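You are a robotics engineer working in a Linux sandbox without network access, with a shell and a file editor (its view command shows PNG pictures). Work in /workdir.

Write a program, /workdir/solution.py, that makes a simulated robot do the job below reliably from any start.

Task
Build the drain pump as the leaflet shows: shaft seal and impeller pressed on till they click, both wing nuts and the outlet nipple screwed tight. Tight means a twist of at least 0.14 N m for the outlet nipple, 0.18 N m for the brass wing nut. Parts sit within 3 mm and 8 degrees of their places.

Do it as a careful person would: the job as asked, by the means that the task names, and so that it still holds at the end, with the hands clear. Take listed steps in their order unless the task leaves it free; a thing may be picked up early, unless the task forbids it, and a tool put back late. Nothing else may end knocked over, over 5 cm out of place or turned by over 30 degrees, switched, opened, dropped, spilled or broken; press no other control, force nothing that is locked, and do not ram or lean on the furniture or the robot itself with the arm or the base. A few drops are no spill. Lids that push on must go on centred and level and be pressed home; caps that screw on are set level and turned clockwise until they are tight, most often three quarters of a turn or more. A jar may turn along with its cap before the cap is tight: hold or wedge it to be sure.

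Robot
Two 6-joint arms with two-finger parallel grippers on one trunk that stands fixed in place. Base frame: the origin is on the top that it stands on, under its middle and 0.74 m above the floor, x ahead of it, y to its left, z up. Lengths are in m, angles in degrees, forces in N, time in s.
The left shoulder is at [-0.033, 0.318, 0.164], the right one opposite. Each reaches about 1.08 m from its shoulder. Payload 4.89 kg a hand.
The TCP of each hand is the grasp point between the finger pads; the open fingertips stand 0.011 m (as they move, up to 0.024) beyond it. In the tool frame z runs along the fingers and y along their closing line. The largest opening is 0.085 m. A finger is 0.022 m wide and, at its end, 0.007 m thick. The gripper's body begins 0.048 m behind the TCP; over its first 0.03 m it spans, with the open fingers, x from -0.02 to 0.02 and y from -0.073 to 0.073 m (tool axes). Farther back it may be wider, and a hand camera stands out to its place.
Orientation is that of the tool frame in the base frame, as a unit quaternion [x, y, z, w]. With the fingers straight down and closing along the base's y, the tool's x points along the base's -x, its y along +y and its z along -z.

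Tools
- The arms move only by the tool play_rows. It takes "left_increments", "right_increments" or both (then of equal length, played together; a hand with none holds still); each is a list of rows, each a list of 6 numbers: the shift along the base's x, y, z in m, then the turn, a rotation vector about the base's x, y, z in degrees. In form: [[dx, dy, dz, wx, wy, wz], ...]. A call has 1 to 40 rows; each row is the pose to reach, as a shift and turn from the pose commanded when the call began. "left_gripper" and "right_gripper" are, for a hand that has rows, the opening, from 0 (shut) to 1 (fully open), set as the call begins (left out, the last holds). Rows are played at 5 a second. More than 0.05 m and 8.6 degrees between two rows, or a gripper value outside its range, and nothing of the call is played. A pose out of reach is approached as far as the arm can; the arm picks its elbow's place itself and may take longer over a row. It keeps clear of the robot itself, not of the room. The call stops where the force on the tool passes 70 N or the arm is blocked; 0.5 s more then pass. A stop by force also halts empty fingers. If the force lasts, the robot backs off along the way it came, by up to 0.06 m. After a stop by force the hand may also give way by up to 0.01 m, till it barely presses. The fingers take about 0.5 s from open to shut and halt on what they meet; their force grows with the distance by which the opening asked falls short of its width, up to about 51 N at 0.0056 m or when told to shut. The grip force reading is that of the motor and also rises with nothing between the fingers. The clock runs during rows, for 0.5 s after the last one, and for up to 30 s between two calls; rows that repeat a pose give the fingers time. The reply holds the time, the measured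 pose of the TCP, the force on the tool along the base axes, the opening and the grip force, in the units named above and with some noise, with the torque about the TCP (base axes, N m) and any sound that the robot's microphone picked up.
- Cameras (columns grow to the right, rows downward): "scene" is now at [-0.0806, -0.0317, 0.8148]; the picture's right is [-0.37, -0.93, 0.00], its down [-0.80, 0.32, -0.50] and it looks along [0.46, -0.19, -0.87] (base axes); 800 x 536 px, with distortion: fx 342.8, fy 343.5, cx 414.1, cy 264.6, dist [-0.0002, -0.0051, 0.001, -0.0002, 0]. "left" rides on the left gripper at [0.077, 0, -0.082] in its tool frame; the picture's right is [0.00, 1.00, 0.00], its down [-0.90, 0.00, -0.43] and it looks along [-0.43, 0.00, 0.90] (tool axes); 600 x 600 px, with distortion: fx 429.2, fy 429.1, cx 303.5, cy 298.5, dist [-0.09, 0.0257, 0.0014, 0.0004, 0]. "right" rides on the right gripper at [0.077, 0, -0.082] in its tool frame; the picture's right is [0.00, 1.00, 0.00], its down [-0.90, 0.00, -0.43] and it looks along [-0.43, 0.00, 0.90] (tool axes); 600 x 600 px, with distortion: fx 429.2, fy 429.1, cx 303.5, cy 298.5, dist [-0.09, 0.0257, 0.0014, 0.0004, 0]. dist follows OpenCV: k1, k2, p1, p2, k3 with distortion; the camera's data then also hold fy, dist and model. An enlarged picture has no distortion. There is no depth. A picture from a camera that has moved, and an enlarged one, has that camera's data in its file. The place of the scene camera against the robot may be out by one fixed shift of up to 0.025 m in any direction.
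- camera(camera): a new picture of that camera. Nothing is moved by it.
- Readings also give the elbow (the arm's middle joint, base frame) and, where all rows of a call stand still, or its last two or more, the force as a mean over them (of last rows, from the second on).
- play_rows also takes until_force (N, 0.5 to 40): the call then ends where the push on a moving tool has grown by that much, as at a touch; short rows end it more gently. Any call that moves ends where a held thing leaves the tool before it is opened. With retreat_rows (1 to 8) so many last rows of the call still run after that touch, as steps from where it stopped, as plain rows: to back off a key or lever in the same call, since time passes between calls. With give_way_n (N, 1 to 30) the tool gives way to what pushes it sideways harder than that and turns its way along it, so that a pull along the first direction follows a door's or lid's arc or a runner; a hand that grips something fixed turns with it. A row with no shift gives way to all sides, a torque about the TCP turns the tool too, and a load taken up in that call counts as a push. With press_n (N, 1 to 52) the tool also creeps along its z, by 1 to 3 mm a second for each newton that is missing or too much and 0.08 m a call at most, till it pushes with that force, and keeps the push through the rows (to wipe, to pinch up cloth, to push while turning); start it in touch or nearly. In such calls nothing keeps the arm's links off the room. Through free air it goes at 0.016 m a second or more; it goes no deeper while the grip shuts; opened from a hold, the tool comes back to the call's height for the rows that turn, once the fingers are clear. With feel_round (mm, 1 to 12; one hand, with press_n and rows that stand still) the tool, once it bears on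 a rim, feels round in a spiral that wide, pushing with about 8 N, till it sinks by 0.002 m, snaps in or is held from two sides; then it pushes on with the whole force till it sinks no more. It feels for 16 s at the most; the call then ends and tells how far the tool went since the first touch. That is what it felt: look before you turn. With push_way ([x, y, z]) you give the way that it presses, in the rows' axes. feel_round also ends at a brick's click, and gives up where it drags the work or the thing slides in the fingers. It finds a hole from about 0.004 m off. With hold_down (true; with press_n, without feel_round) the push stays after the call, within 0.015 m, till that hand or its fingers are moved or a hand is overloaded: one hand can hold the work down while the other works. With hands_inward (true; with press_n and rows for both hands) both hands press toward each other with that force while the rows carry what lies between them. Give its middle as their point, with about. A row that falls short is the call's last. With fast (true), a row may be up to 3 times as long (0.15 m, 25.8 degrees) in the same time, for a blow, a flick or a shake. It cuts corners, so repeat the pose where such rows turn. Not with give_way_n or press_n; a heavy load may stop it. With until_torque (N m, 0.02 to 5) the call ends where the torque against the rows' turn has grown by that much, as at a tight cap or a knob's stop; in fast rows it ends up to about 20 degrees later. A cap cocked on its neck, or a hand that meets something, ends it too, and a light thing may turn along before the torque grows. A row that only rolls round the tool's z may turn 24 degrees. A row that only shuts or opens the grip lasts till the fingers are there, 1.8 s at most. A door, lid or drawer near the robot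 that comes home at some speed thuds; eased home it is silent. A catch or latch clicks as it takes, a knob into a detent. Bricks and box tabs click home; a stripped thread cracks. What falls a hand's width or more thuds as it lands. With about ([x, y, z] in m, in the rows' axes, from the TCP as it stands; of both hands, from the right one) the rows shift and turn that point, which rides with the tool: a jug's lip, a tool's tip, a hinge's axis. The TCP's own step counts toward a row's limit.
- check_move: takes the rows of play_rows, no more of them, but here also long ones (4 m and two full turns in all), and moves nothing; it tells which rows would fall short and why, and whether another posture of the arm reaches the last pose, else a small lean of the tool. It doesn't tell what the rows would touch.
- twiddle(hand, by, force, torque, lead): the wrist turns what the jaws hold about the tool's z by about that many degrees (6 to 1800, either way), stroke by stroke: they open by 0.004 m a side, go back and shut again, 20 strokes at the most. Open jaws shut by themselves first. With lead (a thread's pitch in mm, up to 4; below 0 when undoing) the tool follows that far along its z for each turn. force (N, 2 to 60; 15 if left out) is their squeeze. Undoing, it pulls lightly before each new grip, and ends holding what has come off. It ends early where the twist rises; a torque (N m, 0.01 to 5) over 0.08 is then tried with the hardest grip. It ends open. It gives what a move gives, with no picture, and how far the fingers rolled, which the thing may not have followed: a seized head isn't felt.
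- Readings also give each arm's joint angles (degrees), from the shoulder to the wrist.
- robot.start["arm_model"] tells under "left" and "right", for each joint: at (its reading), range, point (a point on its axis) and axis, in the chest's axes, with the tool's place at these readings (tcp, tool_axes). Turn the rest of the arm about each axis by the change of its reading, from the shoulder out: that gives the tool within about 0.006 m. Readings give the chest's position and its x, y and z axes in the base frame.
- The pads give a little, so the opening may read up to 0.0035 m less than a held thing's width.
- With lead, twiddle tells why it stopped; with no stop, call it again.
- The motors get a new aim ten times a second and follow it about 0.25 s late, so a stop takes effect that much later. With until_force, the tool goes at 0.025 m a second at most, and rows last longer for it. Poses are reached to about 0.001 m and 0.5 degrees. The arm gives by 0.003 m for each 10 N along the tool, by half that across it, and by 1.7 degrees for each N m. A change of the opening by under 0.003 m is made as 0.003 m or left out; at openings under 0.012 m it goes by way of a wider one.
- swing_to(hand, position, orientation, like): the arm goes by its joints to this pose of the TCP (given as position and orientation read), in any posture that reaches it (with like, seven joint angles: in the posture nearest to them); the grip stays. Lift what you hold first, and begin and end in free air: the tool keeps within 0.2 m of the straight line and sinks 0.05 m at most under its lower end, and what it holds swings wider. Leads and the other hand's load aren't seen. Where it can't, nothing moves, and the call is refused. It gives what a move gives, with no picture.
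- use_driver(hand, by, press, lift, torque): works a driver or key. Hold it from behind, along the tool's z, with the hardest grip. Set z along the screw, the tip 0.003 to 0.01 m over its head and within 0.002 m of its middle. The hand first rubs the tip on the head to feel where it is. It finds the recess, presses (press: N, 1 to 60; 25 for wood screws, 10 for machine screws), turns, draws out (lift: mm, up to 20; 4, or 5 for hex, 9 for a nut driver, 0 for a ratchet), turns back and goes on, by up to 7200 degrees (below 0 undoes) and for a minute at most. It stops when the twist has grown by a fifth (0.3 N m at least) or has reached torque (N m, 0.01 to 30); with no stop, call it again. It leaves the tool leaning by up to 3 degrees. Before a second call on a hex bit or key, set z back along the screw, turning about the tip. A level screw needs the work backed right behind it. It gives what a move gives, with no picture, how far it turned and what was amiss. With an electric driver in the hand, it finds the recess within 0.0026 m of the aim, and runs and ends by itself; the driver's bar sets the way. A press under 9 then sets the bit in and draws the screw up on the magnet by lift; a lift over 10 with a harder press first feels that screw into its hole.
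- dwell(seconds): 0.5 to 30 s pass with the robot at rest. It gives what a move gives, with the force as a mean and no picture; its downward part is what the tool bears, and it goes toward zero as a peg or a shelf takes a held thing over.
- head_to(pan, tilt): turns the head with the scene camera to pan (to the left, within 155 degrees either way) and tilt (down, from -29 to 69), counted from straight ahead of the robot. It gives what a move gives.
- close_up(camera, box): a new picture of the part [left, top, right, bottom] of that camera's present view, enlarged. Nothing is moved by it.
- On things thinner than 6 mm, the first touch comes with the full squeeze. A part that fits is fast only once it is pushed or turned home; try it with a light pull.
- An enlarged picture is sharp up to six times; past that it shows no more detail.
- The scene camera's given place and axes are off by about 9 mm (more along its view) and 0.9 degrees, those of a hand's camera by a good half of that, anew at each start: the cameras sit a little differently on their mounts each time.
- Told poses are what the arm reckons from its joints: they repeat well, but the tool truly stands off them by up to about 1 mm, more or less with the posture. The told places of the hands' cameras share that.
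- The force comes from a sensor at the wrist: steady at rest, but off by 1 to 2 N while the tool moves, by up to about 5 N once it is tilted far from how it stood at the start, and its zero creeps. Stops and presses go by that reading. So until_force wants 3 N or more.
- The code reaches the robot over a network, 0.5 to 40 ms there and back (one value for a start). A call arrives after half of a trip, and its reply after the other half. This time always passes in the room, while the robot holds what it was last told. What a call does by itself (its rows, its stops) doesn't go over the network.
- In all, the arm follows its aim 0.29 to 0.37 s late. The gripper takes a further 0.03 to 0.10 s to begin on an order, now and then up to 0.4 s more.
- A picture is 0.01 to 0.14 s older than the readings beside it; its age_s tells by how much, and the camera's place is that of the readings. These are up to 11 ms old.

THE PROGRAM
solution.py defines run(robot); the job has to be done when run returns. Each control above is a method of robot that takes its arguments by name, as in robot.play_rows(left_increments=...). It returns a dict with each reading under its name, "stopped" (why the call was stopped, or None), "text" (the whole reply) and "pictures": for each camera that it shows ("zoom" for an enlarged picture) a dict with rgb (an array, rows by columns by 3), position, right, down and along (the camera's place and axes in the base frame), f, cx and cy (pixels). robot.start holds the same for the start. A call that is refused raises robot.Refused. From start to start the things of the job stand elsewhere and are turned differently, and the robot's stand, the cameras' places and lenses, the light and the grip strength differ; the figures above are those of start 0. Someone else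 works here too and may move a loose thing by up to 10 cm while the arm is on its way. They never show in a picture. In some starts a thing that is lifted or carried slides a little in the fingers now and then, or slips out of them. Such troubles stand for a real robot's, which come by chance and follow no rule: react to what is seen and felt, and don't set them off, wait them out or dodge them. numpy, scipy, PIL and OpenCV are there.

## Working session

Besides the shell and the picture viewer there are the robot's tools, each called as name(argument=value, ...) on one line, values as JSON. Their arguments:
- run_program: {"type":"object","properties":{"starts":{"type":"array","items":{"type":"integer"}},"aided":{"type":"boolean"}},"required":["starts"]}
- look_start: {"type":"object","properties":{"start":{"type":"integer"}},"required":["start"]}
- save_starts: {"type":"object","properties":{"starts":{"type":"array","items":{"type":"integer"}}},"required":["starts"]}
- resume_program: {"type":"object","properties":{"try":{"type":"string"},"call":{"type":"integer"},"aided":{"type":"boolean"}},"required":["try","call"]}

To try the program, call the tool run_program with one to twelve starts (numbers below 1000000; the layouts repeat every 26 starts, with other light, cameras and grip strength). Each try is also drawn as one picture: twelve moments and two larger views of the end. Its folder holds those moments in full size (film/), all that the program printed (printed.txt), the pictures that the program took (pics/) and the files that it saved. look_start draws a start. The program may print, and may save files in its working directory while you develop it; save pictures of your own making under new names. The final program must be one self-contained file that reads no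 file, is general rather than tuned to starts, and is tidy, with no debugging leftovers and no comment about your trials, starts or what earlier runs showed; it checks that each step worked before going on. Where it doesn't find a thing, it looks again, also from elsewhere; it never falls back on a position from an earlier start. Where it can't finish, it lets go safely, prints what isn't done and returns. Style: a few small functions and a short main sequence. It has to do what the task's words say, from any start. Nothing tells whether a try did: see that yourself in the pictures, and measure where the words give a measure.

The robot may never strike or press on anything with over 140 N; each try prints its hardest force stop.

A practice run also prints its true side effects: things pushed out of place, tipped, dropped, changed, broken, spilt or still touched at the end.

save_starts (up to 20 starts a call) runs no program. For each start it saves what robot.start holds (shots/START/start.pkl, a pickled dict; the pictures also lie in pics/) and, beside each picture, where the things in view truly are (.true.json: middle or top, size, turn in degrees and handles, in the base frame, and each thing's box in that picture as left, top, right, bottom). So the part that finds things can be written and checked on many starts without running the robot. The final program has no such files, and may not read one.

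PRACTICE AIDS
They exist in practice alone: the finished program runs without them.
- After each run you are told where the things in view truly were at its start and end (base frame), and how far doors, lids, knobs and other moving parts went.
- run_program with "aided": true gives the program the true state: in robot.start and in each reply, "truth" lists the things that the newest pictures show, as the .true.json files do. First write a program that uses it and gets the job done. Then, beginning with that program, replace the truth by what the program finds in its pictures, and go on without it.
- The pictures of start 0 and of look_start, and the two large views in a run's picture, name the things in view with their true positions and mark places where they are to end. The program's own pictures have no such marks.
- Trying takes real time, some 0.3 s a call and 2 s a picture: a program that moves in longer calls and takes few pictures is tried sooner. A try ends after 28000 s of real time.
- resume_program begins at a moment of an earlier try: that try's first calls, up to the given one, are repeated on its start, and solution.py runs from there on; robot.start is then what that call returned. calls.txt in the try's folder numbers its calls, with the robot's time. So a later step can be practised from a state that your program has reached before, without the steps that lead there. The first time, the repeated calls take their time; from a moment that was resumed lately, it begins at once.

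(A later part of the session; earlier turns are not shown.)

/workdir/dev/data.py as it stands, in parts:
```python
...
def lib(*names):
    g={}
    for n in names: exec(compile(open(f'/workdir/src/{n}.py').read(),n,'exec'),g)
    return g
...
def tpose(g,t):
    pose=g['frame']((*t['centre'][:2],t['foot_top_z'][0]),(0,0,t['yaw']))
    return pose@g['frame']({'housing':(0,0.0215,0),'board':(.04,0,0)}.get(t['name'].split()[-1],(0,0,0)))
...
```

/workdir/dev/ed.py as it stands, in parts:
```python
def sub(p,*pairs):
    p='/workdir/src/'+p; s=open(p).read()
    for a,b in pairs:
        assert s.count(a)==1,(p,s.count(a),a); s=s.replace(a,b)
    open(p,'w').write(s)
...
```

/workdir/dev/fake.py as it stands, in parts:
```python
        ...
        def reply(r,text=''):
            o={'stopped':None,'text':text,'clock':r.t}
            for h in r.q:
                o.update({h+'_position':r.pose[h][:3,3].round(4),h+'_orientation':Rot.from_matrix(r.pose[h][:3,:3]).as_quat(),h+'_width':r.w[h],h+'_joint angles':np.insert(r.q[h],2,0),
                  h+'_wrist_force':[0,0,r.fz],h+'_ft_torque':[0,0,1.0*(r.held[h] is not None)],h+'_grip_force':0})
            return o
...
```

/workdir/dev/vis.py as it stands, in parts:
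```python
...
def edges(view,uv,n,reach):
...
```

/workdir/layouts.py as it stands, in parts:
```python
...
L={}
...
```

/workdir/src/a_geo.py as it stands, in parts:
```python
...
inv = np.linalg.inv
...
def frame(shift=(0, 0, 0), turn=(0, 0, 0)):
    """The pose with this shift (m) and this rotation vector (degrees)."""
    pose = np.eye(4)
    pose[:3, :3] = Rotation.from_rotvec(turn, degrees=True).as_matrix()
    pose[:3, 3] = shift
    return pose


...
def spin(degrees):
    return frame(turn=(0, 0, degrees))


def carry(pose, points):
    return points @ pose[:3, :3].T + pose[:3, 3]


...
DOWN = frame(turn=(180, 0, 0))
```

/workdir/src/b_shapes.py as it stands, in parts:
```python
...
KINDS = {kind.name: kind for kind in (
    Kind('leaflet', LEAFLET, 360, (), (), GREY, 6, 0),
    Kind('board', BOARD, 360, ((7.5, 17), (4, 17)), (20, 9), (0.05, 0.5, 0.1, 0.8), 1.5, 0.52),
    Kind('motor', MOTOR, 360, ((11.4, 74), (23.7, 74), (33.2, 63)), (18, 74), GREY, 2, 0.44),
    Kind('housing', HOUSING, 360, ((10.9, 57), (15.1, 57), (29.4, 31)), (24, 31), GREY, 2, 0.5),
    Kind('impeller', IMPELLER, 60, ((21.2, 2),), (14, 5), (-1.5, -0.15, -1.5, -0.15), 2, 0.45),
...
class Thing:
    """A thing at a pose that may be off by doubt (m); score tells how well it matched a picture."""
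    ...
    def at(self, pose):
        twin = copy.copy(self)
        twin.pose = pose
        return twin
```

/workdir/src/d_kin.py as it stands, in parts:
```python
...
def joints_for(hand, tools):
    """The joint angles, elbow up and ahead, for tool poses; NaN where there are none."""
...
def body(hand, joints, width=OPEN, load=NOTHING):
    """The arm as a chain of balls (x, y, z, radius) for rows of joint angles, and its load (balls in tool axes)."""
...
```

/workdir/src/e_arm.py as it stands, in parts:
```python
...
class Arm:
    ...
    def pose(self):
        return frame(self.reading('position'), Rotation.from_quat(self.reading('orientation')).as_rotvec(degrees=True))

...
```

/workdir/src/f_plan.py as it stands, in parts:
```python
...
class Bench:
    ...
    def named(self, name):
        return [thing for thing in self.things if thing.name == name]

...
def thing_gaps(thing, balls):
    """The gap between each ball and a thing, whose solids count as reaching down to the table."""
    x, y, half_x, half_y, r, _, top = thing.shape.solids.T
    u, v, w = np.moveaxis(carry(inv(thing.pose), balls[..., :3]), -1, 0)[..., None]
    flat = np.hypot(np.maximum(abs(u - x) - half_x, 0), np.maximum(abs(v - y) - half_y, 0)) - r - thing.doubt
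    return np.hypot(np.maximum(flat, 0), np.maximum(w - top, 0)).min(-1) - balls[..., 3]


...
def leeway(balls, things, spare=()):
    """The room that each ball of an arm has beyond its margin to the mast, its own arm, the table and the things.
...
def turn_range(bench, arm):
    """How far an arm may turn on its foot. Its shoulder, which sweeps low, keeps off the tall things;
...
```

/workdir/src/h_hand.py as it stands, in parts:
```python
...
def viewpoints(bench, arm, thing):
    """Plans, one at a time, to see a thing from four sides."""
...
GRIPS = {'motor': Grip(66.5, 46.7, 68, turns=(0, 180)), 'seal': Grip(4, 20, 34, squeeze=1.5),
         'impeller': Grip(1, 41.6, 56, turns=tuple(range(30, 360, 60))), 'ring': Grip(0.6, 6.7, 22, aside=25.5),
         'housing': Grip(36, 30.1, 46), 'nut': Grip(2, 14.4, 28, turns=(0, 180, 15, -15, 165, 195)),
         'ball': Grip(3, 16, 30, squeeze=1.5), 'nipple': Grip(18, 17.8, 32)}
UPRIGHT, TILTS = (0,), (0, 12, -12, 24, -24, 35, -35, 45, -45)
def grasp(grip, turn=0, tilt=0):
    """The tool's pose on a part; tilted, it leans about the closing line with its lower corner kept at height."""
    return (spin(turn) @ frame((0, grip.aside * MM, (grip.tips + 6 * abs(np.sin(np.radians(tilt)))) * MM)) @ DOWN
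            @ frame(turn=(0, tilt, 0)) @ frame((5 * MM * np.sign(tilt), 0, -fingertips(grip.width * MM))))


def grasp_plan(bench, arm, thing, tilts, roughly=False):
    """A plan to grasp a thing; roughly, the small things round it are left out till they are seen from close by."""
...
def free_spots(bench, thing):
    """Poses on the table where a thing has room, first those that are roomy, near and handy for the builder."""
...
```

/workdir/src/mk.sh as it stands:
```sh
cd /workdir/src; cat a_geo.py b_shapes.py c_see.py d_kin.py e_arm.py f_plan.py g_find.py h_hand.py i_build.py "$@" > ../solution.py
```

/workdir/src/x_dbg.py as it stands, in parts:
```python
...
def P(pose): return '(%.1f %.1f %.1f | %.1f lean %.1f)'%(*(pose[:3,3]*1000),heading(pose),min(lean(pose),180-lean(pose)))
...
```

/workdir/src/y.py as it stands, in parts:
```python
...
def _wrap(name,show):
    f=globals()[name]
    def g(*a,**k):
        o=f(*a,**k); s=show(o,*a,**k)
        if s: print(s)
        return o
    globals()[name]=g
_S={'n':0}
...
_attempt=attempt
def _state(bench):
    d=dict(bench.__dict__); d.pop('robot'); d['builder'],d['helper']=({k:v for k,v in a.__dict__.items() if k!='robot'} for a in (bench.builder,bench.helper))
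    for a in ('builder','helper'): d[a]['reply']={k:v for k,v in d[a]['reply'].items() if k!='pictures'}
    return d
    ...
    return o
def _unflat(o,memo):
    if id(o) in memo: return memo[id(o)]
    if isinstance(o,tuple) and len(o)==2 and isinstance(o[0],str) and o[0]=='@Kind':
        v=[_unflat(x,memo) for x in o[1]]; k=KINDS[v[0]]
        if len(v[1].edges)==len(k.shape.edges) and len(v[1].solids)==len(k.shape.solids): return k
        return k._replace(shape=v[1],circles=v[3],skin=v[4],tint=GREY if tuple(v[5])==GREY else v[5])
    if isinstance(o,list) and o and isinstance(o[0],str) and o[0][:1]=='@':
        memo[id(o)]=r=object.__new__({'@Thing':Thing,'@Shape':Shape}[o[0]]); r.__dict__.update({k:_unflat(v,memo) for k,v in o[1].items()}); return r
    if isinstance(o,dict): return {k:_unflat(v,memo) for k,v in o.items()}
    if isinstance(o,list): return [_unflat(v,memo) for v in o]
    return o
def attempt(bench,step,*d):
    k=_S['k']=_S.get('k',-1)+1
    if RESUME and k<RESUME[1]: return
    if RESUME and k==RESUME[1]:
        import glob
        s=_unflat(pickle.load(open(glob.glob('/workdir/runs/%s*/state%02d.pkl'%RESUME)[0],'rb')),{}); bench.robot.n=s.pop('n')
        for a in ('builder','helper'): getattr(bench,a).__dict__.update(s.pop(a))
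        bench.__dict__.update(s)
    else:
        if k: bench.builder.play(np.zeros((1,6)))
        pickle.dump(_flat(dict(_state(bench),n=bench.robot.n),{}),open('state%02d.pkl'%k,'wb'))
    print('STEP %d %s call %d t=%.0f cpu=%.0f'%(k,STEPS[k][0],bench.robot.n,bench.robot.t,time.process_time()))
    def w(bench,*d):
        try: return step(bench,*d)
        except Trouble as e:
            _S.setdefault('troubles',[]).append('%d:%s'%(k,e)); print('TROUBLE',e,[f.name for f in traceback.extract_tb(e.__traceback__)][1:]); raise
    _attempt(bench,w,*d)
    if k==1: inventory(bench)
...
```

```bash
cd /workdir; awk '/^STEP 5/{p=1} p' runs/030_start26*/log.txt | head -14 | cut -c1-170;  awk '/^STEP 5/{p=1} p' runs/030_start35*/log.txt | head -14 | cut -c1-170; for s in 29 34 37; do echo == $s; head -32 runs/030_start$s*/log.txt | cut -c1-210; done
```

```text
STEP 5 put the impeller on call 81 t=133 cpu=27
   track impeller True (126.4 -319.4 0.0 | 36.9 lean 0.0) share 0.81 o016_impeller
   track impeller False (126.1 -316.6 0.0 | 36.9 lean 0.0) share 0.39 o017_impeller
TROUBLE the impeller was not under the hand ['lay_on_shaft', 'fetch', 'make_handy', 'relocate', 'take']
  r:recover #90 t=149 (178.3 -198.8 200.3 | 66.7 lean 35.0) w=55.5 g=0 F=[-0.1 -1.4 -0.6] T=[ 0.09 -0.01 -0.04]  
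  l:recover #91 t=150 (-147.5 162.9 420.4 | 75.2 lean 0.2) w=85.1 g=0 F=[-0.8  0.1 -0.8] T=[ 0.   -0.11  0.  ]  
   track impeller True (126.3 -319.4 0.0 | 36.9 lean 0.0) share 0.79 o018_impeller
   track impeller False (126.0 -316.5 0.0 | 36.9 lean 0.0) share 0.38 o019_impeller
TROUBLE the impeller was not under the hand ['lay_on_shaft', 'fetch', 'make_handy', 'relocate', 'take']
  r:recover #98 t=160 (178.8 -198.3 200.8 | 66.7 lean 35.2) w=55.5 g=0 F=[ 0.  -1.1 -0.4] T=[ 0.07 -0.02 -0.05]  
  l:recover #99 t=161 (-147.5 162.9 420.4 | 75.2 lean 0.2) w=85.1 g=0 F=[-0.2  0.  -0.4] T=[ 0.01 -0.03  0.  ]  
   track impeller True (126.3 -319.0 0.0 | 36.9 lean 0.0) share 0.80 o020_impeller
   track impeller False (126.0 -316.2 0.0 | 36.9 lean 0.0) share 0.39 o021_impeller
TROUBLE the impeller was not under the hand ['lay_on_shaft', 'fetch', 'make_handy', 'relocate', 'take']
STEP 5 put the impeller on call 59 t=91 cpu=21
   track impeller True (258.3 -229.9 0.0 | 28.7 lean 0.0) share 0.82 o012_impeller
   track impeller False (260.6 -228.5 0.0 | 28.9 lean 0.0) share 0.24 o013_impeller
TROUBLE the impeller was not under the hand ['lay_on_shaft', 'fetch', 'take']
  r:recover #66 t=101 (259.5 -229.9 199.8 | 59.0 lean 0.3) w=56.4 g=0 F=[ 0.9  0.5 -0.1] T=[-0.07  0.13 -0.01]  
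  l:recover #67 t=102 (209.0 125.5 419.6 | 140.8 lean 0.1) w=85.2 g=0 F=[-0.2 -0.3 -0.2] T=[ 0.05 -0.04 -0.01]  
   track impeller False (259.7 -210.7 0.0 | 69.4 lean 0.0) share 0.04 o014_impeller
TROUBLE the impeller was not where it had been seen ['lay_on_shaft', 'fetch', 'take', 'look_over']
  r:recover #74 t=112 (312.3 -150.7 305.3 | 60.0 lean 0.1) w=85.2 g=0 F=[0.1 0.2 0.5] T=[-0.04  0.   -0.02]  
  l:recover #75 t=113 (209.0 125.5 419.7 | 140.8 lean 0.1) w=85.2 g=0 F=[-0.2  0.2 -0.2] T=[-0.03 -0.04  0.  ]  
   track impeller True (284.0 -177.4 0.0 | 23.6 lean 0.0) share 0.84 o015_impeller
   track impeller True (283.9 -177.4 0.0 | 23.8 lean 0.0) share 0.80 o016_impeller
  r:reach_rou #81 t=118 (284.1 -177.3 27.2 | 53.9 lean 0.3) w=56.4 g=0 F=[ 0.6  0.  -0.2] T=[-0.01  0.09  0.01]  
  r:reach_rou #82 t=119 (284.1 -177.0 23.7 | 53.9 lean 0.2) w=56.4 g=0 F=[ 0.4  0.1 -0.1] T=[-0.01  0.06  0.  ]  
== 29
STEP 0 raise the hands call 0 t=0 cpu=1
  r:wake    #1 t=2 (470.3 -509.0 389.7 | 179.9 lean 0.1) w=85.1 g=0 F=[ 0.4  0.2 -0.3] T=[-0.01  0.06 -0.01]  
  l:wake    #2 t=4 (470.9 -56.2 390.0 | 180.0 lean 0.0) w=85.1 g=0 F=[-0.4 -0.3 -0.4] T=[ 0.03 -0.04 -0.02]  
  r:attempt #3 t=5 (470.3 -509.0 389.6 | 179.9 lean 0.1) w=85.1 g=0 F=[ 0.4  0.2 -0.3] T=[-0.02  0.07  0.  ]  
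STEP 1 find the parts call 3 t=5 cpu=1
   inv leaflet (418.0 -95.1 0.0 | -42.9 lean 0.0) doubt 0.012 score 0.63
   inv board (191.1 -209.1 0.0 | -58.2 lean 0.0) doubt 0.012 score 0.87
   inv housing (660.6 -410.1 0.0 | -148.4 lean 0.0) doubt 0.012 score 0.83
   inv impeller (247.3 -267.8 0.0 | 22.3 lean 0.0) doubt 0.012 score 0.73
   inv ring (151.8 -148.2 19.0 | 0.0 lean 0.0) doubt 0.012 score 0.73
   inv nipple (522.9 -521.7 0.0 | -0.0 lean 0.0) doubt 0.012 score 0.62
   inv ball (95.3 -106.7 0.0 | -0.0 lean 0.0) doubt 0.012 score 0.92
   inv nut (367.8 -336.0 0.0 | 167.0 lean 0.0) doubt 0.012 score 0.66
   inv seal (284.4 -368.8 0.0 | -0.0 lean 0.0) doubt 0.012 score 0.75
   inv nut (366.5 -481.2 0.0 | 141.3 lean 0.0) doubt 0.012 score 0.74
   inv motor (247.8 -519.4 0.0 | -168.5 lean 0.0) doubt 0.012 score 0.76
  r:attempt #15 t=34 (470.3 -509.1 389.6 | 179.9 lean 0.1) w=85.1 g=0 F=[ 0.4  0.  -0.3] T=[0.01 0.07 0.  ]  
STEP 2 stand the motor ready call 15 t=34 cpu=21
TROUBLE neither hand can move the motor ['stand_motor', 'make_handy', 'relocate']
  r:recover #16 t=35 (470.3 -509.1 389.6 | 179.9 lean 0.1) w=85.1 g=0 F=[ 0.2  0.1 -0.2] T=[0.   0.04 0.  ]  
  l:recover #17 t=36 (299.7 -273.3 305.3 | 15.2 lean 0.3) w=85.1 g=0 F=[ 0.   0.2 -0.6] T=[-0.03  0.02 -0.01]  
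TROUBLE neither hand can move the motor ['stand_motor', 'make_handy', 'relocate']
  r:recover #18 t=38 (470.3 -509.1 389.6 | 179.9 lean 0.1) w=85.1 g=0 F=[ 0.3  0.  -0.2] T=[0.01 0.06 0.  ]  
  l:recover #19 t=39 (299.7 -273.3 305.3 | 15.2 lean 0.3) w=85.1 g=0 F=[ 0.1  0.1 -0.4] T=[-0.02  0.03 -0.01]  
TROUBLE neither hand can move the motor ['stand_motor', 'make_handy', 'relocate']
  r:recover #20 t=40 (470.3 -509.1 389.6 | 179.9 lean 0.1) w=85.1 g=0 F=[ 0.2  0.2 -0.3] T=[-0.02  0.05  0.  ]  
  l:recover #21 t=41 (299.7 -273.3 305.3 | 15.2 lean 0.3) w=85.1 g=0 F=[ 0.   0.6 -0.6] T=[-0.1   0.01 -0.02]  
TROUBLE neither hand can move the motor ['stand_motor', 'make_handy', 'relocate']
  r:recover #22 t=43 (470.3 -509.1 389.6 | 179.9 lean 0.1) w=85.1 g=0 F=[ 0.1  0.1 -0.5] T=[0.   0.03 0.  ]  
  l:recover #23 t=44 (299.7 -273.3 305.3 | 15.2 lean 0.3) w=85.1 g=0 F=[ 0.1  0.3 -0.4] T=[-0.06  0.02 -0.01]  
TROUBLE neither hand can move the motor ['stand_motor', 'make_handy', 'relocate']
Gave up: neither hand can move the motor. Not done: stand the motor ready; put the seal on; press the seal home; put the impeller on; press the impeller home; lay the ring round the boss; put the housing on; st
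== 34
STEP 0 raise the hands call 0 t=0 cpu=1
  r:wake    #1 t=2 (499.0 -169.8 389.8 | 180.0 lean 0.0) w=85.3 g=0 F=[ 0.3  0.  -0.6] T=[-0.02  0.02  0.  ]  
  l:wake    #2 t=4 (381.6 -71.5 390.5 | 179.9 lean 0.1) w=85.3 g=0 F=[ 0.2  0.1 -0.9] T=[ 0.    0.04 -0.02]  
  r:attempt #3 t=5 (499.0 -169.8 389.8 | 180.0 lean 0.0) w=85.3 g=0 F=[ 0.3 -0.1 -0.4] T=[ 0.    0.03 -0.01]  
STEP 1 find the parts call 3 t=5 cpu=1
  r:follow  #15 t=36 (571.5 -419.1 260.2 | 83.1 lean 25.8) w=85.3 g=0 F=[-0.1  0.5 -0.2] T=[-0.06 -0.07  0.01] stopped in row 13 (right hand): the arm was blocked (upper arm on something outside); the commanded
TROUBLE the right arm was stopped on its way: stopped in row 13 (right hand): the arm was blocked (upper arm on something outside); the commanded pose is now the measured one ['find_parts', 'survey', 'visit', '
  r:recover #16 t=37 (571.2 -419.0 260.1 | 83.0 lean 25.7) w=85.3 g=0 F=[-0.2  0.7  0.2] T=[-0.07 -0.07  0.03]  
  l:recover #17 t=38 (186.6 114.9 418.9 | 136.3 lean 0.2) w=85.3 g=0 F=[-0.1 -0.2  0.3] T=[0.04 0.   0.  ]  
  r:follow  #26 t=53 (578.8 -427.4 255.7 | 84.7 lean 26.5) w=85.3 g=0 F=[-0.6  1.1  0.3] T=[-0.12 -0.13  0.05] stopped in row 3 (right hand): the arm was blocked (upper arm on something outside); the commanded 
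TROUBLE the right arm was stopped on its way: stopped in row 3 (right hand): the arm was blocked (upper arm on something outside); the commanded pose is now the measured one ['find_parts', 'survey', 'visit', 'g
  r:recover #27 t=54 (578.7 -427.5 256.0 | 84.7 lean 26.5) w=85.3 g=0 F=[-0.5  0.7  0.2] T=[-0.07 -0.12  0.04]  
  l:recover #28 t=55 (186.6 114.9 418.9 | 136.3 lean 0.2) w=85.3 g=0 F=[ 0.  -0.6  0.3] T=[0.1  0.03 0.  ]  
  r:follow  #37 t=71 (586.8 -436.8 249.5 | 86.3 lean 27.3) w=85.3 g=0 F=[-0.6  1.5  0.5] T=[-0.16 -0.12  0.06] stopped in row 3 (right hand): the arm was blocked (upper arm on something outside); the commanded 
TROUBLE the right arm was stopped on its way: stopped in row 3 (right hand): the arm was blocked (upper arm on something outside); the commanded pose is now the measured one ['find_parts', 'survey', 'visit', 'g
  r:recover #38 t=72 (585.1 -434.7 250.8 | 86.0 lean 27.1) w=85.3 g=0 F=[-0.2  1.3  0.4] T=[-0.12 -0.07  0.02] stopped in row 1 (right hand): the arm was blocked; the commanded pose is now the measured one 
  l:recover #39 t=73 (186.6 114.9 418.9 | 136.3 lean 0.2) w=85.3 g=0 F=[ 0.2 -0.6  0.2] T=[0.1  0.04 0.  ]  
  r:follow  #48 t=88 (590.8 -441.8 246.8 | 87.3 lean 27.8) w=85.3 g=0 F=[-0.6  1.1  0.6] T=[-0.1  -0.12  0.06] stopped in row 2 (right hand): the arm was blocked (upper arm on something outside); the commanded 
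TROUBLE the right arm was stopped on its way: stopped in row 2 (right hand): the arm was blocked (upper arm on something outside); the commanded pose is now the measured one ['find_parts', 'survey', 'visit', 'g
  r:recover #49 t=90 (590.8 -441.8 246.7 | 87.3 lean 27.8) w=85.3 g=0 F=[-0.5  1.4  1. ] T=[-0.11 -0.11  0.05]  
  l:recover #50 t=90 (186.6 115.0 418.9 | 136.3 lean 0.2) w=85.3 g=0 F=[ 0.3 -0.3  0.3] T=[0.05 0.07 0.01]  
  r:follow  #59 t=107 (595.1 -446.6 243.4 | 88.5 lean 28.4) w=85.3 g=0 F=[-0.6  0.9  0.2] T=[-0.08 -0.14  0.06] stopped in row 2 (right hand): the arm was blocked (upper arm on something outside); the commanded
TROUBLE the right arm was stopped on its way: stopped in row 2 (right hand): the arm was blocked (upper arm on something outside); the commanded pose is now the measured one ['find_parts', 'survey', 'visit', 'g
Gave up: the right arm was stopped on its way: stopped in row 2 (right hand): the arm was blocked (upper arm on something outside); the commanded pose is now the measured one. Not done: find the parts; stand th
  r:recover #60 t=108 (595.0 -446.3 243.7 | 88.4 lean 28.3) w=85.3 g=0 F=[-0.2  0.6  0.4] T=[-0.03 -0.07  0.03]  
  l:recover #61 t=109 (186.5 115.0 418.9 | 136.3 lean 0.2) w=85.3 g=0 F=[ 0.1 -0.4  0. ] T=[ 0.07  0.04 -0.01]  
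== 37
STEP 0 raise the hands call 0 t=0 cpu=1
  r:wake    #1 t=2 (653.2 -281.7 390.3 | 180.0 lean 0.1) w=85.3 g=0 F=[ 0.2  0.6 -0.2] T=[-0.08  0.03 -0.01]  
  l:wake    #2 t=4 (473.2 -35.0 390.2 | 180.0 lean 0.0) w=85.3 g=0 F=[0.3 0.7 0.3] T=[-0.06  0.06  0.  ]  
  r:attempt #3 t=5 (653.2 -281.7 390.2 | 180.0 lean 0.1) w=85.3 g=0 F=[0.4 0.6 0.1] T=[-0.07  0.05 -0.02]  
STEP 1 find the parts call 3 t=5 cpu=1
   inv leaflet (330.2 46.2 0.0 | -50.2 lean 0.0) doubt 0.012 score 0.66
   inv nipple (69.5 -147.2 0.0 | 0.0 lean 0.0) doubt 0.012 score 0.82
   inv nut (263.6 -134.1 0.0 | 141.9 lean 0.0) doubt 0.012 score 0.71
   inv board (28.6 162.4 0.0 | -17.4 lean 0.0) doubt 0.012 score 0.87
   inv ring (-38.1 183.5 19.0 | 0.0 lean 0.0) doubt 0.012 score 0.77
   inv housing (359.7 -307.8 0.0 | 137.3 lean 0.0) doubt 0.012 score 0.75
   inv impeller (-88.8 -225.5 0.0 | 0.5 lean 0.0) doubt 0.012 score 0.71
   inv motor (135.0 -276.0 0.0 | -105.2 lean 0.0) doubt 0.012 score 0.68
   inv nut (261.0 -376.7 0.0 | 67.7 lean 0.0) doubt 0.012 score 0.71
   inv seal (72.0 31.3 0.0 | 0.0 lean 0.0) doubt 0.012 score 0.78
   inv ball (-112.9 -14.9 0.0 | 0.0 lean 0.0) doubt 0.012 score 0.68
  r:attempt #24 t=52 (4.1 -168.5 304.6 | 30.0 lean 0.2) w=85.3 g=0 F=[0.7 0.3 0.5] T=[-0.03  0.09 -0.01]  
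STEP 2 stand the motor ready call 24 t=52 cpu=22
TROUBLE the left hand did not get where it should ['stand_motor', 'make_handy', 'relocate', 'calibrate', 'go', 'travel', 'expect']
  r:recover #27 t=60 (-207.3 -226.5 419.8 | -59.8 lean 0.1) w=85.3 g=0 F=[0.  0.6 0.4] T=[-0.06 -0.01 -0.01]  
  l:recover #28 t=62 (-52.1 69.8 297.3 | 46.5 lean 0.3) w=85.3 g=0 F=[0.4 0.3 0.8] T=[-0.04  0.06  0.01]  
TROUBLE the left hand did not get where it should ['stand_motor', 'make_handy', 'relocate', 'calibrate', 'go', 'travel', 'expect']
  r:recover #30 t=64 (-207.3 -226.5 419.8 | -59.8 lean 0.1) w=85.3 g=0 F=[-0.2  0.5  0.4] T=[-0.06 -0.03  0.  ]  
  l:recover #31 t=65 (-52.1 69.8 297.3 | 46.5 lean 0.3) w=85.3 g=0 F=[0.4 0.3 0.7] T=[-0.03  0.07  0.  ]  
TROUBLE the left hand did not get where it should ['stand_motor', 'make_handy', 'relocate', 'calibrate', 'go', 'travel', 'expect']
  r:recover #33 t=68 (-207.3 -226.5 419.8 | -59.8 lean 0.1) w=85.3 g=0 F=[0.2 0.5 0.3] T=[-0.05  0.02 -0.01]  
  l:recover #34 t=69 (-52.1 69.8 297.3 | 46.5 lean 0.3) w=85.3 g=0 F=[0.4 0.6 0.8] T=[-0.07  0.07  0.01]  
TROUBLE the left hand did not get where it should ['stand_motor', 'make_handy', 'relocate', 'calibrate', 'go', 'travel', 'expect']
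  r:recover #36 t=71 (-207.3 -226.5 419.8 | -59.8 lean 0.1) w=85.3 g=0 F=[-0.2  0.5  0.4] T=[-0.05 -0.03 -0.01]  
  l:recover #37 t=72 (-52.1 69.8 297.3 | 46.5 lean 0.3) w=85.3 g=0 F=[0.4 0.3 0.6] T=[-0.04  0.06  0.01]  
TROUBLE the left hand did not get where it should ['stand_motor', 'make_handy', 'relocate', 'calibrate', 'go', 'travel', 'expect']
Gave up: the left hand did not get where it should. Not done: stand the motor ready; put the seal on; press the seal home; put the impeller on; press the impeller home; lay the ring round the boss; put the hous
```

```bash
cd /workdir; cat dev/data.py dev/fake.py dev/fk.sh dev/ed.py; cat runs/030_start37/calls.txt | sed -n 24,34p | cut -c1-200
```

```text
import pickle,glob,cv2,numpy as np,sys
sys.path.insert(0,'/workdir')
from layouts import L
def lib(*names):
    g={}
    for n in names: exec(compile(open(f'/workdir/src/{n}.py').read(),n,'exec'),g)
    return g
def undist(p):
    if 'dist' not in p: return p
    K=np.array([[p['f'],0,p['cx']],[0,p['fy'],p['cy']],[0,0,1]]); K2=K.copy(); K2[1,1]=p['f']
    q=dict(p); q['rgb']=cv2.undistort(p['rgb'],K,np.array(p['dist']),None,K2); return q
SURV={int(f.split('start')[1].split('/')[0]):f for f in glob.glob('/workdir/runs/00[89]_start*/survey.pkl')}
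def survey(s):
    import kin
    st=pickle.load(open(f'/workdir/shots/{s}/start.pkl','rb')); q={}; out=[]
    qof=lambda h,p:kin.ik(h,p,kin.down(np.array(0.)))[0]
    for h in kin.SIDE: q[h]=qof(h,np.array(st[h+'_position'])*[1,1,0]+[0,0,.39])
    q1=q['right'][0]
    for i,(k,p,r) in enumerate(pickle.load(open(SURV[s],'rb'))[0]):
        if k=='right': q[k]=qof(k,[.44,-.42,.39]); q[k][0]=q1; q[k][5]=(-135,-45,45,135)[i-5]
        if k=='left': q[k][5]=(0,80)[i-9]
        out.append((k,undist(p),{h+'_joint angles':np.insert(q[h],2,0) for h in q}))
    return out
def truth(s,name): return [t for t in L[s] if t['name'].endswith(name)]
def mkview(g,k,p,r):
    q={h:np.delete(np.array(r[h+'_joint angles'],float),2) for h in ('left','right')}
    B={h:g['body'](h,q[h],0.085)[0] for h in q}; tool=None
    if k in B: tool=g['links'](k,q[k])[-1][0]; B[k]=B[k][:38]
    return g['View'](p,np.zeros(6),np.vstack([*B.values(),g['MAST']]),tool,0.085)
def tpose(g,t):
    pose=g['frame']((*t['centre'][:2],t['foot_top_z'][0]),(0,0,t['yaw']))
    return pose@g['frame']({'housing':(0,0.0215,0),'board':(.04,0,0)}.get(t['name'].split()[-1],(0,0,0)))
def tr(s,name):
    return truth(s,{'ring':'sealing ring'}.get(name,name))
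"""Kinematic stand-in for the robot, with truth-based perception: tests the planning only."""
import sys,time,pickle,traceback,numpy as np
sys.path.insert(0,'/workdir/dev')
from data import *
from scipy.spatial.transform import Rotation as Rot
MODS='a_geo b_shapes c_see d_kin e_arm f_plan g_find h_hand i_build'.split()
def simulate(s,seed=0,verbose=False):
    g=lib(*MODS); G=type('G',(),g); frame=g['frame']; inv=np.linalg.inv; rng=np.random.default_rng(seed)
    st=pickle.load(open(f'/workdir/shots/{s}/start.pkl','rb'))
    T=[g['Thing'](g['KINDS'][t['name'].split()[-1]],tpose(g,t)) for t in L[s]]
    if not any(t.name=='leaflet' for t in T): T.append(g['Thing'](g['KINDS']['leaflet'],frame((-.174,.079,0),(0,0,85))))
    for t in T: t.mounted=False
    log=[]
    class R:
        Refused=type('Refused',(Exception,),{})
        def __init__(r):
            r.start=st; r.q={h:np.delete(np.array(st[h+'_joint angles'],float),2) for h in ('left','right')}
            r.pose={h:frame(st[h+'_position'])@frame(turn=Rot.from_quat(st[h+'_orientation']).as_rotvec(degrees=True)) for h in r.q}
            r.w={h:.085 for h in r.q}; r.held={h:None for h in r.q}; r.t=0; r.pan=0; r.worst={}; r.pics=0; r.fz=0; r.calls=0; r.step=''; r.turns={h:[999,-999] for h in r.q}
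        def reply(r,text=''):
            o={'stopped':None,'text':text,'clock':r.t}
            for h in r.q:
                o.update({h+'_position':r.pose[h][:3,3].round(4),h+'_orientation':Rot.from_matrix(r.pose[h][:3,:3]).as_quat(),h+'_width':r.w[h],h+'_joint angles':np.insert(r.q[h],2,0),
                  h+'_wrist_force':[0,0,r.fz],h+'_ft_torque':[0,0,1.0*(r.held[h] is not None)],h+'_grip_force':0})
            return o
        def check(r,h):
            o='left' if h=='right' else 'right'; held=r.held[h]
            B=g['body'](h,r.q[h],r.w[h],held[0].at(held[1]).balls if held else g['NOTHING'])[0]
            def note(k,v):
                if v<r.worst.get(k,(9,))[0]: r.worst[k]=(round(float(v),3),r.step,round(r.t))
            note(h+'-arm',g['ball_gaps'](B,g['body'](o,r.q[o],r.w[o])[0]).min()); note(h+'-mast',g['ball_gaps'](B,g['MAST']).min())
            r.turns[h]=[min(r.turns[h][0],round(r.q[h][0])),max(r.turns[h][1],round(r.q[h][0]))]
            for t in T:
                if any(x and x[0] is t for x in r.held.values()): continue
                gaps=g['thing_gaps'](t,B); near=g['apart'](t.pose,r.pose[h])<(.125 if t.mounted or t.name in('motor','board') else .06) and t.name!='leaflet'
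                note(h+'-'+t.name,gaps[6:58 if near else None].min())
        def play_rows(r,**k):
            h='left' if 'left_increments' in k else 'right'; rows=np.array(k[h+'_increments']); assert 1<=len(rows)<=40,len(rows); r.calls+=1
            if h+'_gripper' in k:
                w=k[h+'_gripper']*.085
                if r.held[h] and w>r.w[h]+.003:
                    t=r.held[h][0]; r.held[h]=None; t.pose=g['upright'](t.pose)
                    if t.pose[2,3]<.03: t.pose[2,3]=0; log.append('put %s %s by %s'%(t.name,t.pose[:2,3].round(2),h))
                    else:
                        t.mounted=True; t.pose[2,3]={'ring':.0655,'ball':.096,'seal':.071,'impeller':.083,'housing':.0712}.get(t.name,t.pose[2,3])
                if not r.held[h]:
                    r.w[h]=w
                    for t in T:
                        gr=g['THREADS'][t.name].grip if t.mounted and t.name in g['THREADS'] else g['GRIPS'].get(t.name)
                        if gr and w<gr.width*.001:
                            p=(inv(t.pose)@r.pose[h]@frame((0,0,g['fingertips'](gr.width*.001))))[:3,3]*1000
                            if abs(np.hypot(*p[:2])-gr.aside)<7 and abs(p[2]-gr.tips)<(4 if t.name=='motor' else 9) and (not t.mounted or t.name in('nut','nipple')):
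                                r.held[h]=(t,inv(r.pose[h])@t.pose); r.w[h]=gr.width*.001
                                if not t.mounted: log.append('take %s by %s tilt %.0f'%(t.name,h,180-g['lean'](r.pose[h])))
            p0=r.pose[h]; prev=p0; r.fz=-5 if abs(rows[-1][2]-.0045)<1e-6 else r.fz if not rows.any() else 0
            for row in rows:
                p=g['displaced'](p0,row); d=g['difference'](prev,p)
                pure=np.linalg.norm(d[:3])<1e-6 and np.linalg.norm(np.cross(d[3:],p[:3,2]))<.5
                assert np.linalg.norm(d[:3])<=.05 and np.linalg.norm(d[3:])<=(24 if pure else 8.6),('row too long',d)
                q=g['joints_for'](h,p)[0]
                if abs(r.q[h][1]+83)<25 and abs(r.q[h][0])>150: q=r.q[h]
                assert np.isfinite(q).all(),('unreachable',h,r.step,r.q[h].round(),p[:3,3])
                assert abs(q-r.q[h]).max()<30,('jump',h,r.step,q.round(),r.q[h].round())
                r.q[h]=q; r.pose[h]=prev=p; r.t+=.2
                if r.held[h]: r.held[h][0].pose=p@r.held[h][1]
                r.check(h)
            r.t+=.5
            return r.reply('heard: snap' if 'press_n' in k else '')
        def swing_to(r,hand,position,orientation,like):
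            r.q[hand]=np.delete(like,2); r.pose[hand]=g['links'](hand,r.q[hand])[-1][0]; r.t+=4; return r.reply()
        def head_to(r,pan,tilt): r.pan=pan; r.t+=2; return r.reply()
        def close_up(r,camera,box):
            r.pics+=1
            if camera=='scene':
                a,b=np.radians(r.pan),np.radians(69); al=np.array([np.cos(a)*np.cos(b),np.sin(a)*np.cos(b),-np.sin(b)]); ri=np.array([np.sin(a),-np.cos(a),0])
                pos=np.array([-.14,0,.82])+.06*np.array([np.cos(a),np.sin(a),0]); f,cx,cy,W=343,414,265,800
            else:
                P=r.pose[camera]; pos=g['carry'](P,g['CAMERA']); al=P[:3,:3]@g['SIGHT']; ri=P[:3,1]; f,cx,cy,W=429,300,300,600
            k=W/(box[2]-box[0])
            return {'pictures':{'zoom':dict(rgb=np.zeros((int(k*(box[3]-box[1])),W,3),np.uint8),f=f*k,cx=(cx-box[0])*k,cy=(cy-box[1])*k,position=pos,right=ri,down=np.cross(al,ri),along=al)}}
    robot=R()
    def visible(view,t):
        keep=view.screens; view.screens=[x for x in T if x.name=='leaflet' and x is not t]
        v=view.shows(g['carry'](t.pose,t.shape.edges[:,:3])).mean(); view.screens=keep; return v
    def noisy(view,t):
        e=.02 if view.tool is None else .004
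        return g['Thing'](t.kind,frame((*rng.normal(0,e,2),0))@t.pose,score=.7)
    g['sightings']=lambda view,kind,area:[noisy(view,t) for t in T if t.name==kind.name and not t.mounted and t.pose[2,3]<.03 and visible(view,t)>.75 and (t.pose[:2,3]>area[0]).all() and (t.pose[:2,3]<area[1]).all() and not(view.tool is None and t.name in('nut','seal','ball','board') and rng.random()<.4)]
    g['leaflet_in']=lambda view,guess=None:next((noisy(view,t) for t in T if t.name=='leaflet' and visible(view,t)>.3),None)
    def track(views,thing,reach,turns=(0,),freedom=None):
        t=min((t for t in T if t.name==thing.name),key=lambda t:g['apart'](t.pose,thing.pose))
        if t.mounted: return True
        if g['apart'](t.pose,thing.pose)>reach+.004 or max(visible(v,t) for v in views)<.2: log.append('UNSEEN %s %.2f'%(t.name,visible(views[-1],t))); return False
        thing.pose,thing.doubt=t.pose.copy(),.002; return True
    g['track']=track
    g['align']=lambda views,thing:(log.append('cal on %s %d views, vis %s'%(thing.name,len(views),round(min(visible(v,next(t for t in T if t.name==thing.name)) for v in views),1))),track(views,thing,.05))[1]*1.
    g['holds_on']=lambda bench,arm:robot.held[arm.hand] is not None
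    g['sits']=g['tinted']=lambda *a:True
    att=g['attempt']
    def attempt(bench,step,*d):
        def wrapped(bench,*d):
            robot.step=step.__name__+str(d[:1] if d and isinstance(d[0],str) else '')
            try: step(bench,*d)
            except g['Trouble'] as e: log.append('TROUBLE %s: %s'%(robot.step,e)); raise
            if step.__name__ in('find_parts','stand_motor'): log.append('%s t=%.0f'%(robot.step,robot.t))
        robot.bench=bench
        return att(bench,wrapped,*d)
    g['attempt']=attempt; g['print']=lambda *a:log.append(' '.join(map(str,a))[:110])
    t0=time.process_time()
    try: g['run'](robot)
    except Exception as e: log.append('CRASH '+traceback.format_exc()[-900:])
    m=next(t for t in L[s] if 'motor' in t['name'])['centre']
    print(f'L{s} t={robot.t:.0f} pics={robot.pics} cpu={time.process_time()-t0:.0f} motor {m[:2]} r={np.hypot(m[0]-.06,m[1]+.42):.2f} turns {robot.turns}',{k:v for k,v in robot.worst.items() if v[0]<(.02 if 'arm' in k else .004)})
    print('    '+'; '.join(l for l in log if verbose or not (l.startswith('take') and l.endswith('right tilt 0') and 'motor' not in l)),flush=True)
    return g,robot,T
if __name__=='__main__':
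    for s in map(int,sys.argv[1:]): simulate(s)
cd /workdir; export OMP_NUM_THREADS=1 OPENBLAS_NUM_THREADS=1
echo ${@:-$(seq 0 25)} | tr ' ' '\n' | xargs -P2 -I{} sh -c 'timeout 280 python3 dev/fake.py {} > fake/{}.txt 2>&1'
for s in ${@:-$(seq 0 25)}; do cat fake/$s.txt; done
def sub(p,*pairs):
    p='/workdir/src/'+p; s=open(p).read()
    for a,b in pairs:
        assert s.count(a)==1,(p,s.count(a),a); s=s.replace(a,b)
    open(p,'w').write(s)
def cut(p,a,b,new):
    p='/workdir/src/'+p; s=open(p).read(); i=s.index(a); j=s.index(b,i) if b else len(s)
    open(p,'w').write(s[:i]+new+s[j:])
24 51.7 s play_rows
25 55.8 s play_rows
26 59.4 s play_rows
27 60.4 s play_rows
28 61.5 s play_rows
29 63.0 s play_rows
30 64.0 s play_rows
31 65.1 s play_rows
32 66.6 s play_rows
33 67.7 s play_rows
34 68.7 s play_rows
```

```bash
cd /workdir; cat > dev/st.py <<'E'
"""load('030_start29',2) -> g, bench  (offline replay of planning and vision)"""
import sys,glob,pickle,json,numpy as np,cv2
sys.path.insert(0,'/workdir/dev')
from data import *
np.set_printoptions(precision=3,suppress=True,linewidth=170)
g=lib(*'a_geo b_shapes c_see d_kin e_arm f_plan g_find h_hand i_build x_dbg'.split())
y=open('/workdir/src/y.py').read(); exec(y[y.index('def _unflat'):y.index('def attempt')],g)
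G=type('G',(),g)
def folder(run): return glob.glob('/workdir/runs/%s'%run)[0]
def load(run,k):
    s=g['_unflat'](pickle.load(open(folder(run)+'/state%02d.pkl'%k,'rb')),{}); s.pop('n')
    R=type('R',(),dict(start=s['builder']['reply']))(); b=g['Bench'](R)
    for a in ('builder','helper'): getattr(b,a).__dict__.update(s.pop(a))
    b.__dict__.update(s); return b
def shot(run,n):
    f=glob.glob(folder(run)+'/o%03d_*.pkl'%n)[0]; vs,t=pickle.load(open(f,'rb')); out=[]
    for d in vs:
        v=object.__new__(g['View']); v.__dict__.update(d); v.screens=[g['_unflat'](x,{}) for x in d['screens']]; v.fields={}
        v.rgb=cv2.imread(folder(run)+'/pics/%03d_zoom.png'%d['call'])[...,::-1].copy()
        v.tones=np.sqrt(cv2.GaussianBlur(v.rgb.astype(np.float32),(0,0),1.0)+4); out.append(v)
    return out,g['_unflat'](t,{})
E
cat > dev/t1.py <<'E'
from st import *
b=load('030_start29',2); m=b.named('motor')[0]
print('turn range',G.turn_range(b,b.builder),b.builder.joints)
for arm in (b.builder,b.helper):
    p=G.grasp_plan(b,arm,m,G.TILTS[:3],roughly=True); print(arm.hand,p and p.cost)
    poses=np.array([m.pose@G.grasp(G.GRIPS['motor'],t,k) for t in (0,180) for k in G.TILTS[:3]]); J=G.joints_for(arm.hand,poses); print(J.round())
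    for q in J:
        if np.isfinite(q).all(): l=G.leeway(G.body(arm.hand,q,.068),b.things,[m])[0]; print(l.argmin(),l.min())
b=load('030_start37',2); print(b.helper.joints); m=b.named('motor')[0]
for p in G.viewpoints(b,b.helper,m): print(G.P(p.poses[-1]),G.joints_for('left',p.poses[-1]).round(),p.wait.round())
E
python3 dev/t1.py; grep -A0 "motor" runs/030_start34/printed.txt | head -3 | cut -c1-100; python3 -c "
from layouts import L
print([(t['centre'],t['yaw']) for t in L[8] if 'motor' in t['name']])"; sed -n 1,18p runs/030_start34/calls.txt | tr '\n' ';'
```

```text
turn range (np.float64(-110.9), np.int64(168)) [-30.9 -12.2  94.5  82.2  90.  -30.8]
right 1.4515994687930889
[[-67. -46. 155. 109.  90. -78.]
 [-53. -33. 151. 113. 101. -64.]
 [ nan  nan  nan  nan  nan  nan]
 [-67. -46. 155. 109.  90. 102.]
 [ nan  nan  nan  nan  nan  nan]
 [-53. -33. 151. 113. 101. 116.]]
55 0.001213802797488256
57 0.02265883211644707
54 0.001213802797488256
56 0.022658832116447113
left None
[[nan nan nan nan nan nan]
 [nan nan nan nan nan nan]
 [nan nan nan nan nan nan]
 [nan nan nan nan nan nan]
 [nan nan nan nan nan nan]
 [nan nan nan nan nan nan]]
[130.  -24.2  97.8  73.4  90.1  -0.1]
(159.6 -251.4 213.2 | 45.0 lean 0.0) [[ 70.  26.  78. 104.  90. -65.]] [120. -24.  98.  74.  90.   0.]
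(149.6 -267.6 157.9 | -150.0 lean 15.0) [[ 66.  28.  85. 114.  75.  96.]] [105. -24.  98.  74.  90.   0.]
(117.6 -245.9 213.2 | 120.0 lean 0.0) [[ 73.  24.  80. 104.  90.  13.]] [135. -24.  98.  74.  90.   0.]
(126.6 -261.4 157.9 | -60.0 lean 15.0) [[  74.   24.   94.  133.   94. -166.]] [135. -24.  98.  74.  90.   0.]
[([0.173, -0.295, 0.056], -38.0)]
1 2.1 s play_rows;2 4.4 s play_rows;3 5.2 s play_rows;4 6.3 s head_to;5 6.3 s close_up;6 7.5 s close_up;7 10.6 s close_up;8 11.7 s close_up;9 16.1 s close_up;10 17.1 s close_up;11 18.6 s close_up;12 24.1 s play_rows;13 28.9 s play_rows;14 28.9 s close_up;15 35.9 s play_rows;16 37.0 s play_rows;17 38.0 s play_rows;18 39.0 s head_to;
```

```bash
cd /workdir; cat > dev/plot.py <<'E'
from st import *
def plot(b,name,extra=()):
    im=np.full((900,900,3),255,np.uint8); px=lambda p:(int(450-p[1]*550),int(620-p[0]*550))
    for p in b.ground: cv2.circle(im,px(p),1,(200,200,200),-1)
    for f in G.FEET: cv2.circle(im,px(f),int(.064*550),(0,0,0),1)
    for t in b.things:
        for p in G.carry(t.pose,t.shape.edges[:,:3]): cv2.circle(im,px(p),1,(0,0,200),-1)
    for p in extra: cv2.circle(im,px(p),3,(0,160,0),-1)
    cv2.imwrite(name,im)
E
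cat > dev/t1.py <<'E'
from plot import *
b=load('030_start29',2); m=b.named('motor')[0]
S=G.free_spots(b,m); print(len(S)); print([G.P(s) for s in S[:10]])
arm=b.builder; p=G.grasp_plan(b,arm,m,G.TILTS[:3],roughly=True); hold=G.inv(p.poses[-1])@m.pose; print(G.P(p.poses[-1]))
for spot in S[:8]:
    for turn in (0,180):
        pose=spot@G.spin(turn)@G.inv(hold); q=G.joints_for('right',pose)[0]
        if np.isfinite(q).all():
            l=G.leeway(G.body('right',q,.068,m.at(hold).balls),[t for t in b.things if t is not m])[0]; print(q.round(),l.argmin(),l.min())
        else: print('nan')
plot(b,'v/p.png',S[:,:3,3])
E
python3 dev/t1.py
```

```text
108
['(170.0 180.0 0.0 | -168.5 lean 0.0)', '(200.0 180.0 0.0 | -123.5 lean 0.0)', '(170.0 180.0 0.0 | 146.5 lean 0.0)', '(170.0 180.0 0.0 | -123.5 lean 0.0)', '(470.0 -420.0 0.0 | -168.5 lean 0.0)', '(140.0 180.0 0.0 | 146.5 lean 0.0)', '(140.0 210.0 0.0 | -168.5 lean 0.0)', '(200.0 180.0 0.0 | -168.5 lean 0.0)', '(170.0 210.0 0.0 | -168.5 lean 0.0)', '(110.0 210.0 0.0 | -168.5 lean 0.0)']
(247.5 -519.5 90.4 | -168.5 lean 12.0)
[ 63.  26.  96. 114.  81.  51.] 38 0.015928319043740004
[  71.   23.  104.  134.  100. -121.] 38 0.027663905717131895
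[ 64.  29.  89. 107.  88.   7.] 38 0.022389998822442244
[  65.   22.  109.  142.   92. -172.] 38 0.025642574800397177
[ 62.  22. 104. 128.  78.  96.] 38 0.017182041658664864
[ 72.  26.  97. 120. 102. -75.] 38 0.022011838631911123
[ 66.  28.  91. 107.  88.   9.] 38 0.02226693898352011
[  68.   21.  109.  142.   92. -169.] 38 0.036295724237795576
[-16.   4. 124. 117.  95. -27.] 103 0.021378166797285263
[-23.  -5. 140. 145.  83. 146.] 110 0.021378166797285297
[ 65.  22. 105. 129.  78.  98.] 38 0.024905813957030228
[ 74.  26.  97. 119. 101. -72.] 38 0.03717210298089969
[ 67.  28.  92. 114.  80.  55.] 38 0.013775024401994223
[  75.   26.   99.  131.  101. -117.] 38 0.03223825443776707
[ 61.  27.  95. 113.  81.  49.] 38 0.015512466872393434
[  68.   24.  104.  134.  100. -124.] 38 0.01683313047414472
```

View /workdir/v/p.png

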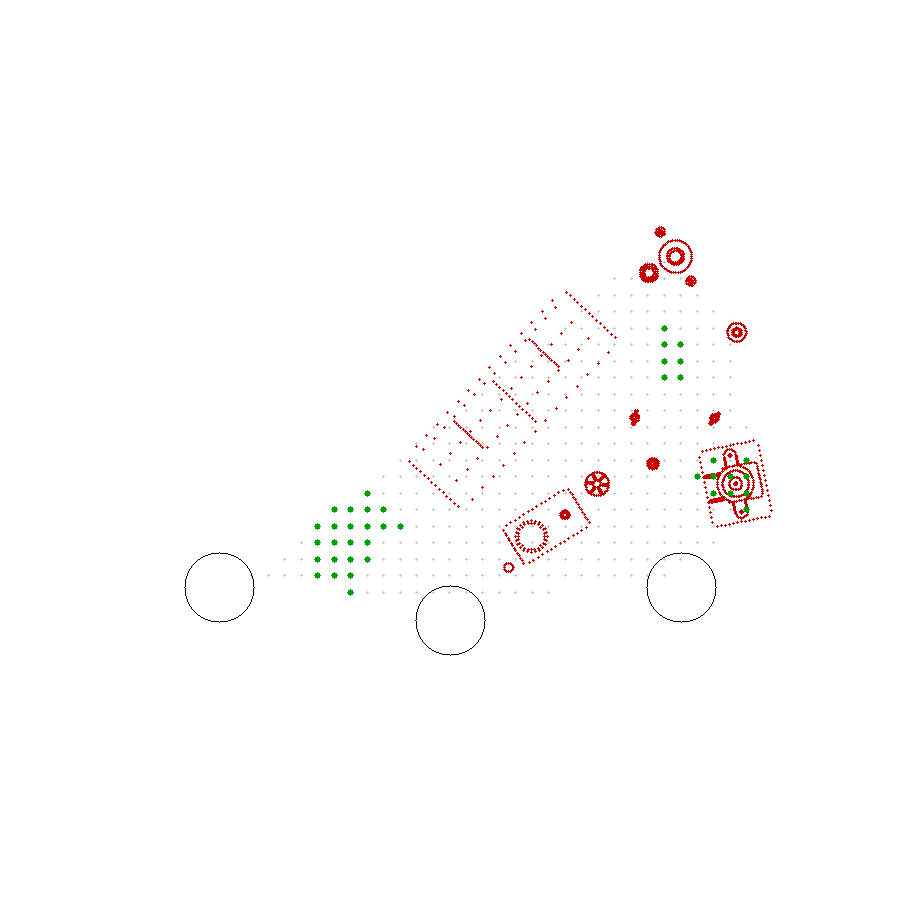

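```bash
cd /workdir; cat > dev/t1.py <<'E'
from st import *
b=load('030_start34',1); print(b.builder.joints)
m=G.Thing(G.KINDS['motor'],tpose(g,tr(8,'motor')[0]))
for q1 in range(-20,40,4):
    B=G.body('right',[q1,0,90,90,90,0])[0][6:10]; r=[]
    for d in (0,.012,.05): m.doubt=d; r.append(G.thing_gaps(m,B).min())
    print(q1,np.round(r,4))
for p in ((571.5,-419.1,260.2,83.1,25.8),):
    for s in (1,-1): print(G.joints_for('right',G.frame(np.array(p[:3])/1000)@G.spin(p[3])@G.DOWN@G.frame(turn=(0,s*p[4],0))))
for s in range(26):
    st=pickle.load(open(f'shots/{s}/start.pkl','rb')); m=G.Thing(G.KINDS['motor'],tpose(g,tr(s,'motor')[0])); q=st['right_joint angles'][0]
    T=q+np.arange(-180,181); gp=G.thing_gaps(m,G.body('right',np.outer(T,np.eye(6)[0]))[:,6:10]).min(1)
    if gp.min()<.01: print(s,'r %.3f'%np.hypot(*(m.pose[:2,3]-(.06,-.42))),'q1',q,'gap now %.3f'%gp[180],'blocked',[int(x) for x in (T[gp<0].min(),T[gp<0].max())] if gp.min()<0 else None, 'near',int(T[gp<.005].min()) if gp.min()<.005 else None)
E
python3 dev/t1.py
```

```text
[14.3 -0.4 84.1 83.8 90.  14.3]
-20 [-0.004 -0.007 -0.007]
-16 [-0.001 -0.005 -0.007]
-12 [ 0.004 -0.002 -0.007]
-8 [ 0.011  0.003 -0.007]
-4 [ 0.018  0.01  -0.006]
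0 [ 0.027  0.018 -0.004]
4 [0.036 0.026 0.001]
8 [0.045 0.035 0.007]
12 [0.054 0.043 0.013]
16 [0.062 0.051 0.02 ]
20 [0.07  0.059 0.026]
24 [0.078 0.067 0.034]
28 [0.085 0.073 0.04 ]
32 [0.091 0.08  0.045]
36 [0.095 0.086 0.051]
[[-26.988   1.678 102.251  94.502  65.873  67.893]]
[[ -3.138   5.428 100.237 103.849 115.74   94.177]]
3 r 0.223 q1 -94.5 gap now 0.053 blocked [-132, -123] near -137
5 r 0.241 q1 -50.6 gap now 0.057 blocked None near -91
8 r 0.169 q1 14.3 gap now 0.058 blocked [-65, -15] near -69
11 r 0.165 q1 0.4 gap now 0.023 blocked [-48, -21] near -54
12 r 0.185 q1 -49.4 gap now 0.044 blocked [-113, -97] near -117
17 r 0.196 q1 -37.8 gap now 0.047 blocked [-85, -63] near -88
18 r 0.198 q1 -23.2 gap now 0.037 blocked [-68, -48] near -73
19 r 0.173 q1 -41.6 gap now 0.021 blocked [-88, -66] near -93
21 r 0.188 q1 157.1 gap now 0.146 blocked None near 259
25 r 0.165 q1 -32.8 gap now 0.055 blocked [-100, -73] near -104
```

```bash
cd /workdir; python3 - <<'E'
import sys; sys.path.insert(0,'dev')
from ed import *
sub('y.py',("def _state(bench):","""_wrap('enter',lambda o,b,t:'   seen %s %s doubt %.3f score %.2f'%(t.name,P(t.pose),t.doubt,t.score) if t.name=='motor' or t.doubt<.02 and _S.get('k',0)>1 else None)
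_expect=Arm.expect
def expect(self,goal):
    try: _expect(self,goal)
    except Trouble: print('   MISS',P(goal),self.joints,self.reply['text'][:420]); raise
Arm.expect=expect
def _state(bench):"""))
E
cat > src/z.py <<'E'
def run(robot,_r=run):
    global STEPS,RESUME
    left=robot.start['left_position'][0]
    RESUME=('030_start34',1) if abs(robot.start['right_position'][0]-.499)<.01 else ('030_start37',2)
    STEPS=STEPS[:RESUME[1]+1]
    global attempt
    def attempt_once(bench,step,*d): return step(bench,*d)
    globals()['_attempt']=attempt_once
    _r(robot); print(open('log.txt').read()[:3000])
E
sh src/mk.sh x_dbg.py y.py z.py
```

```text
(no output)
```

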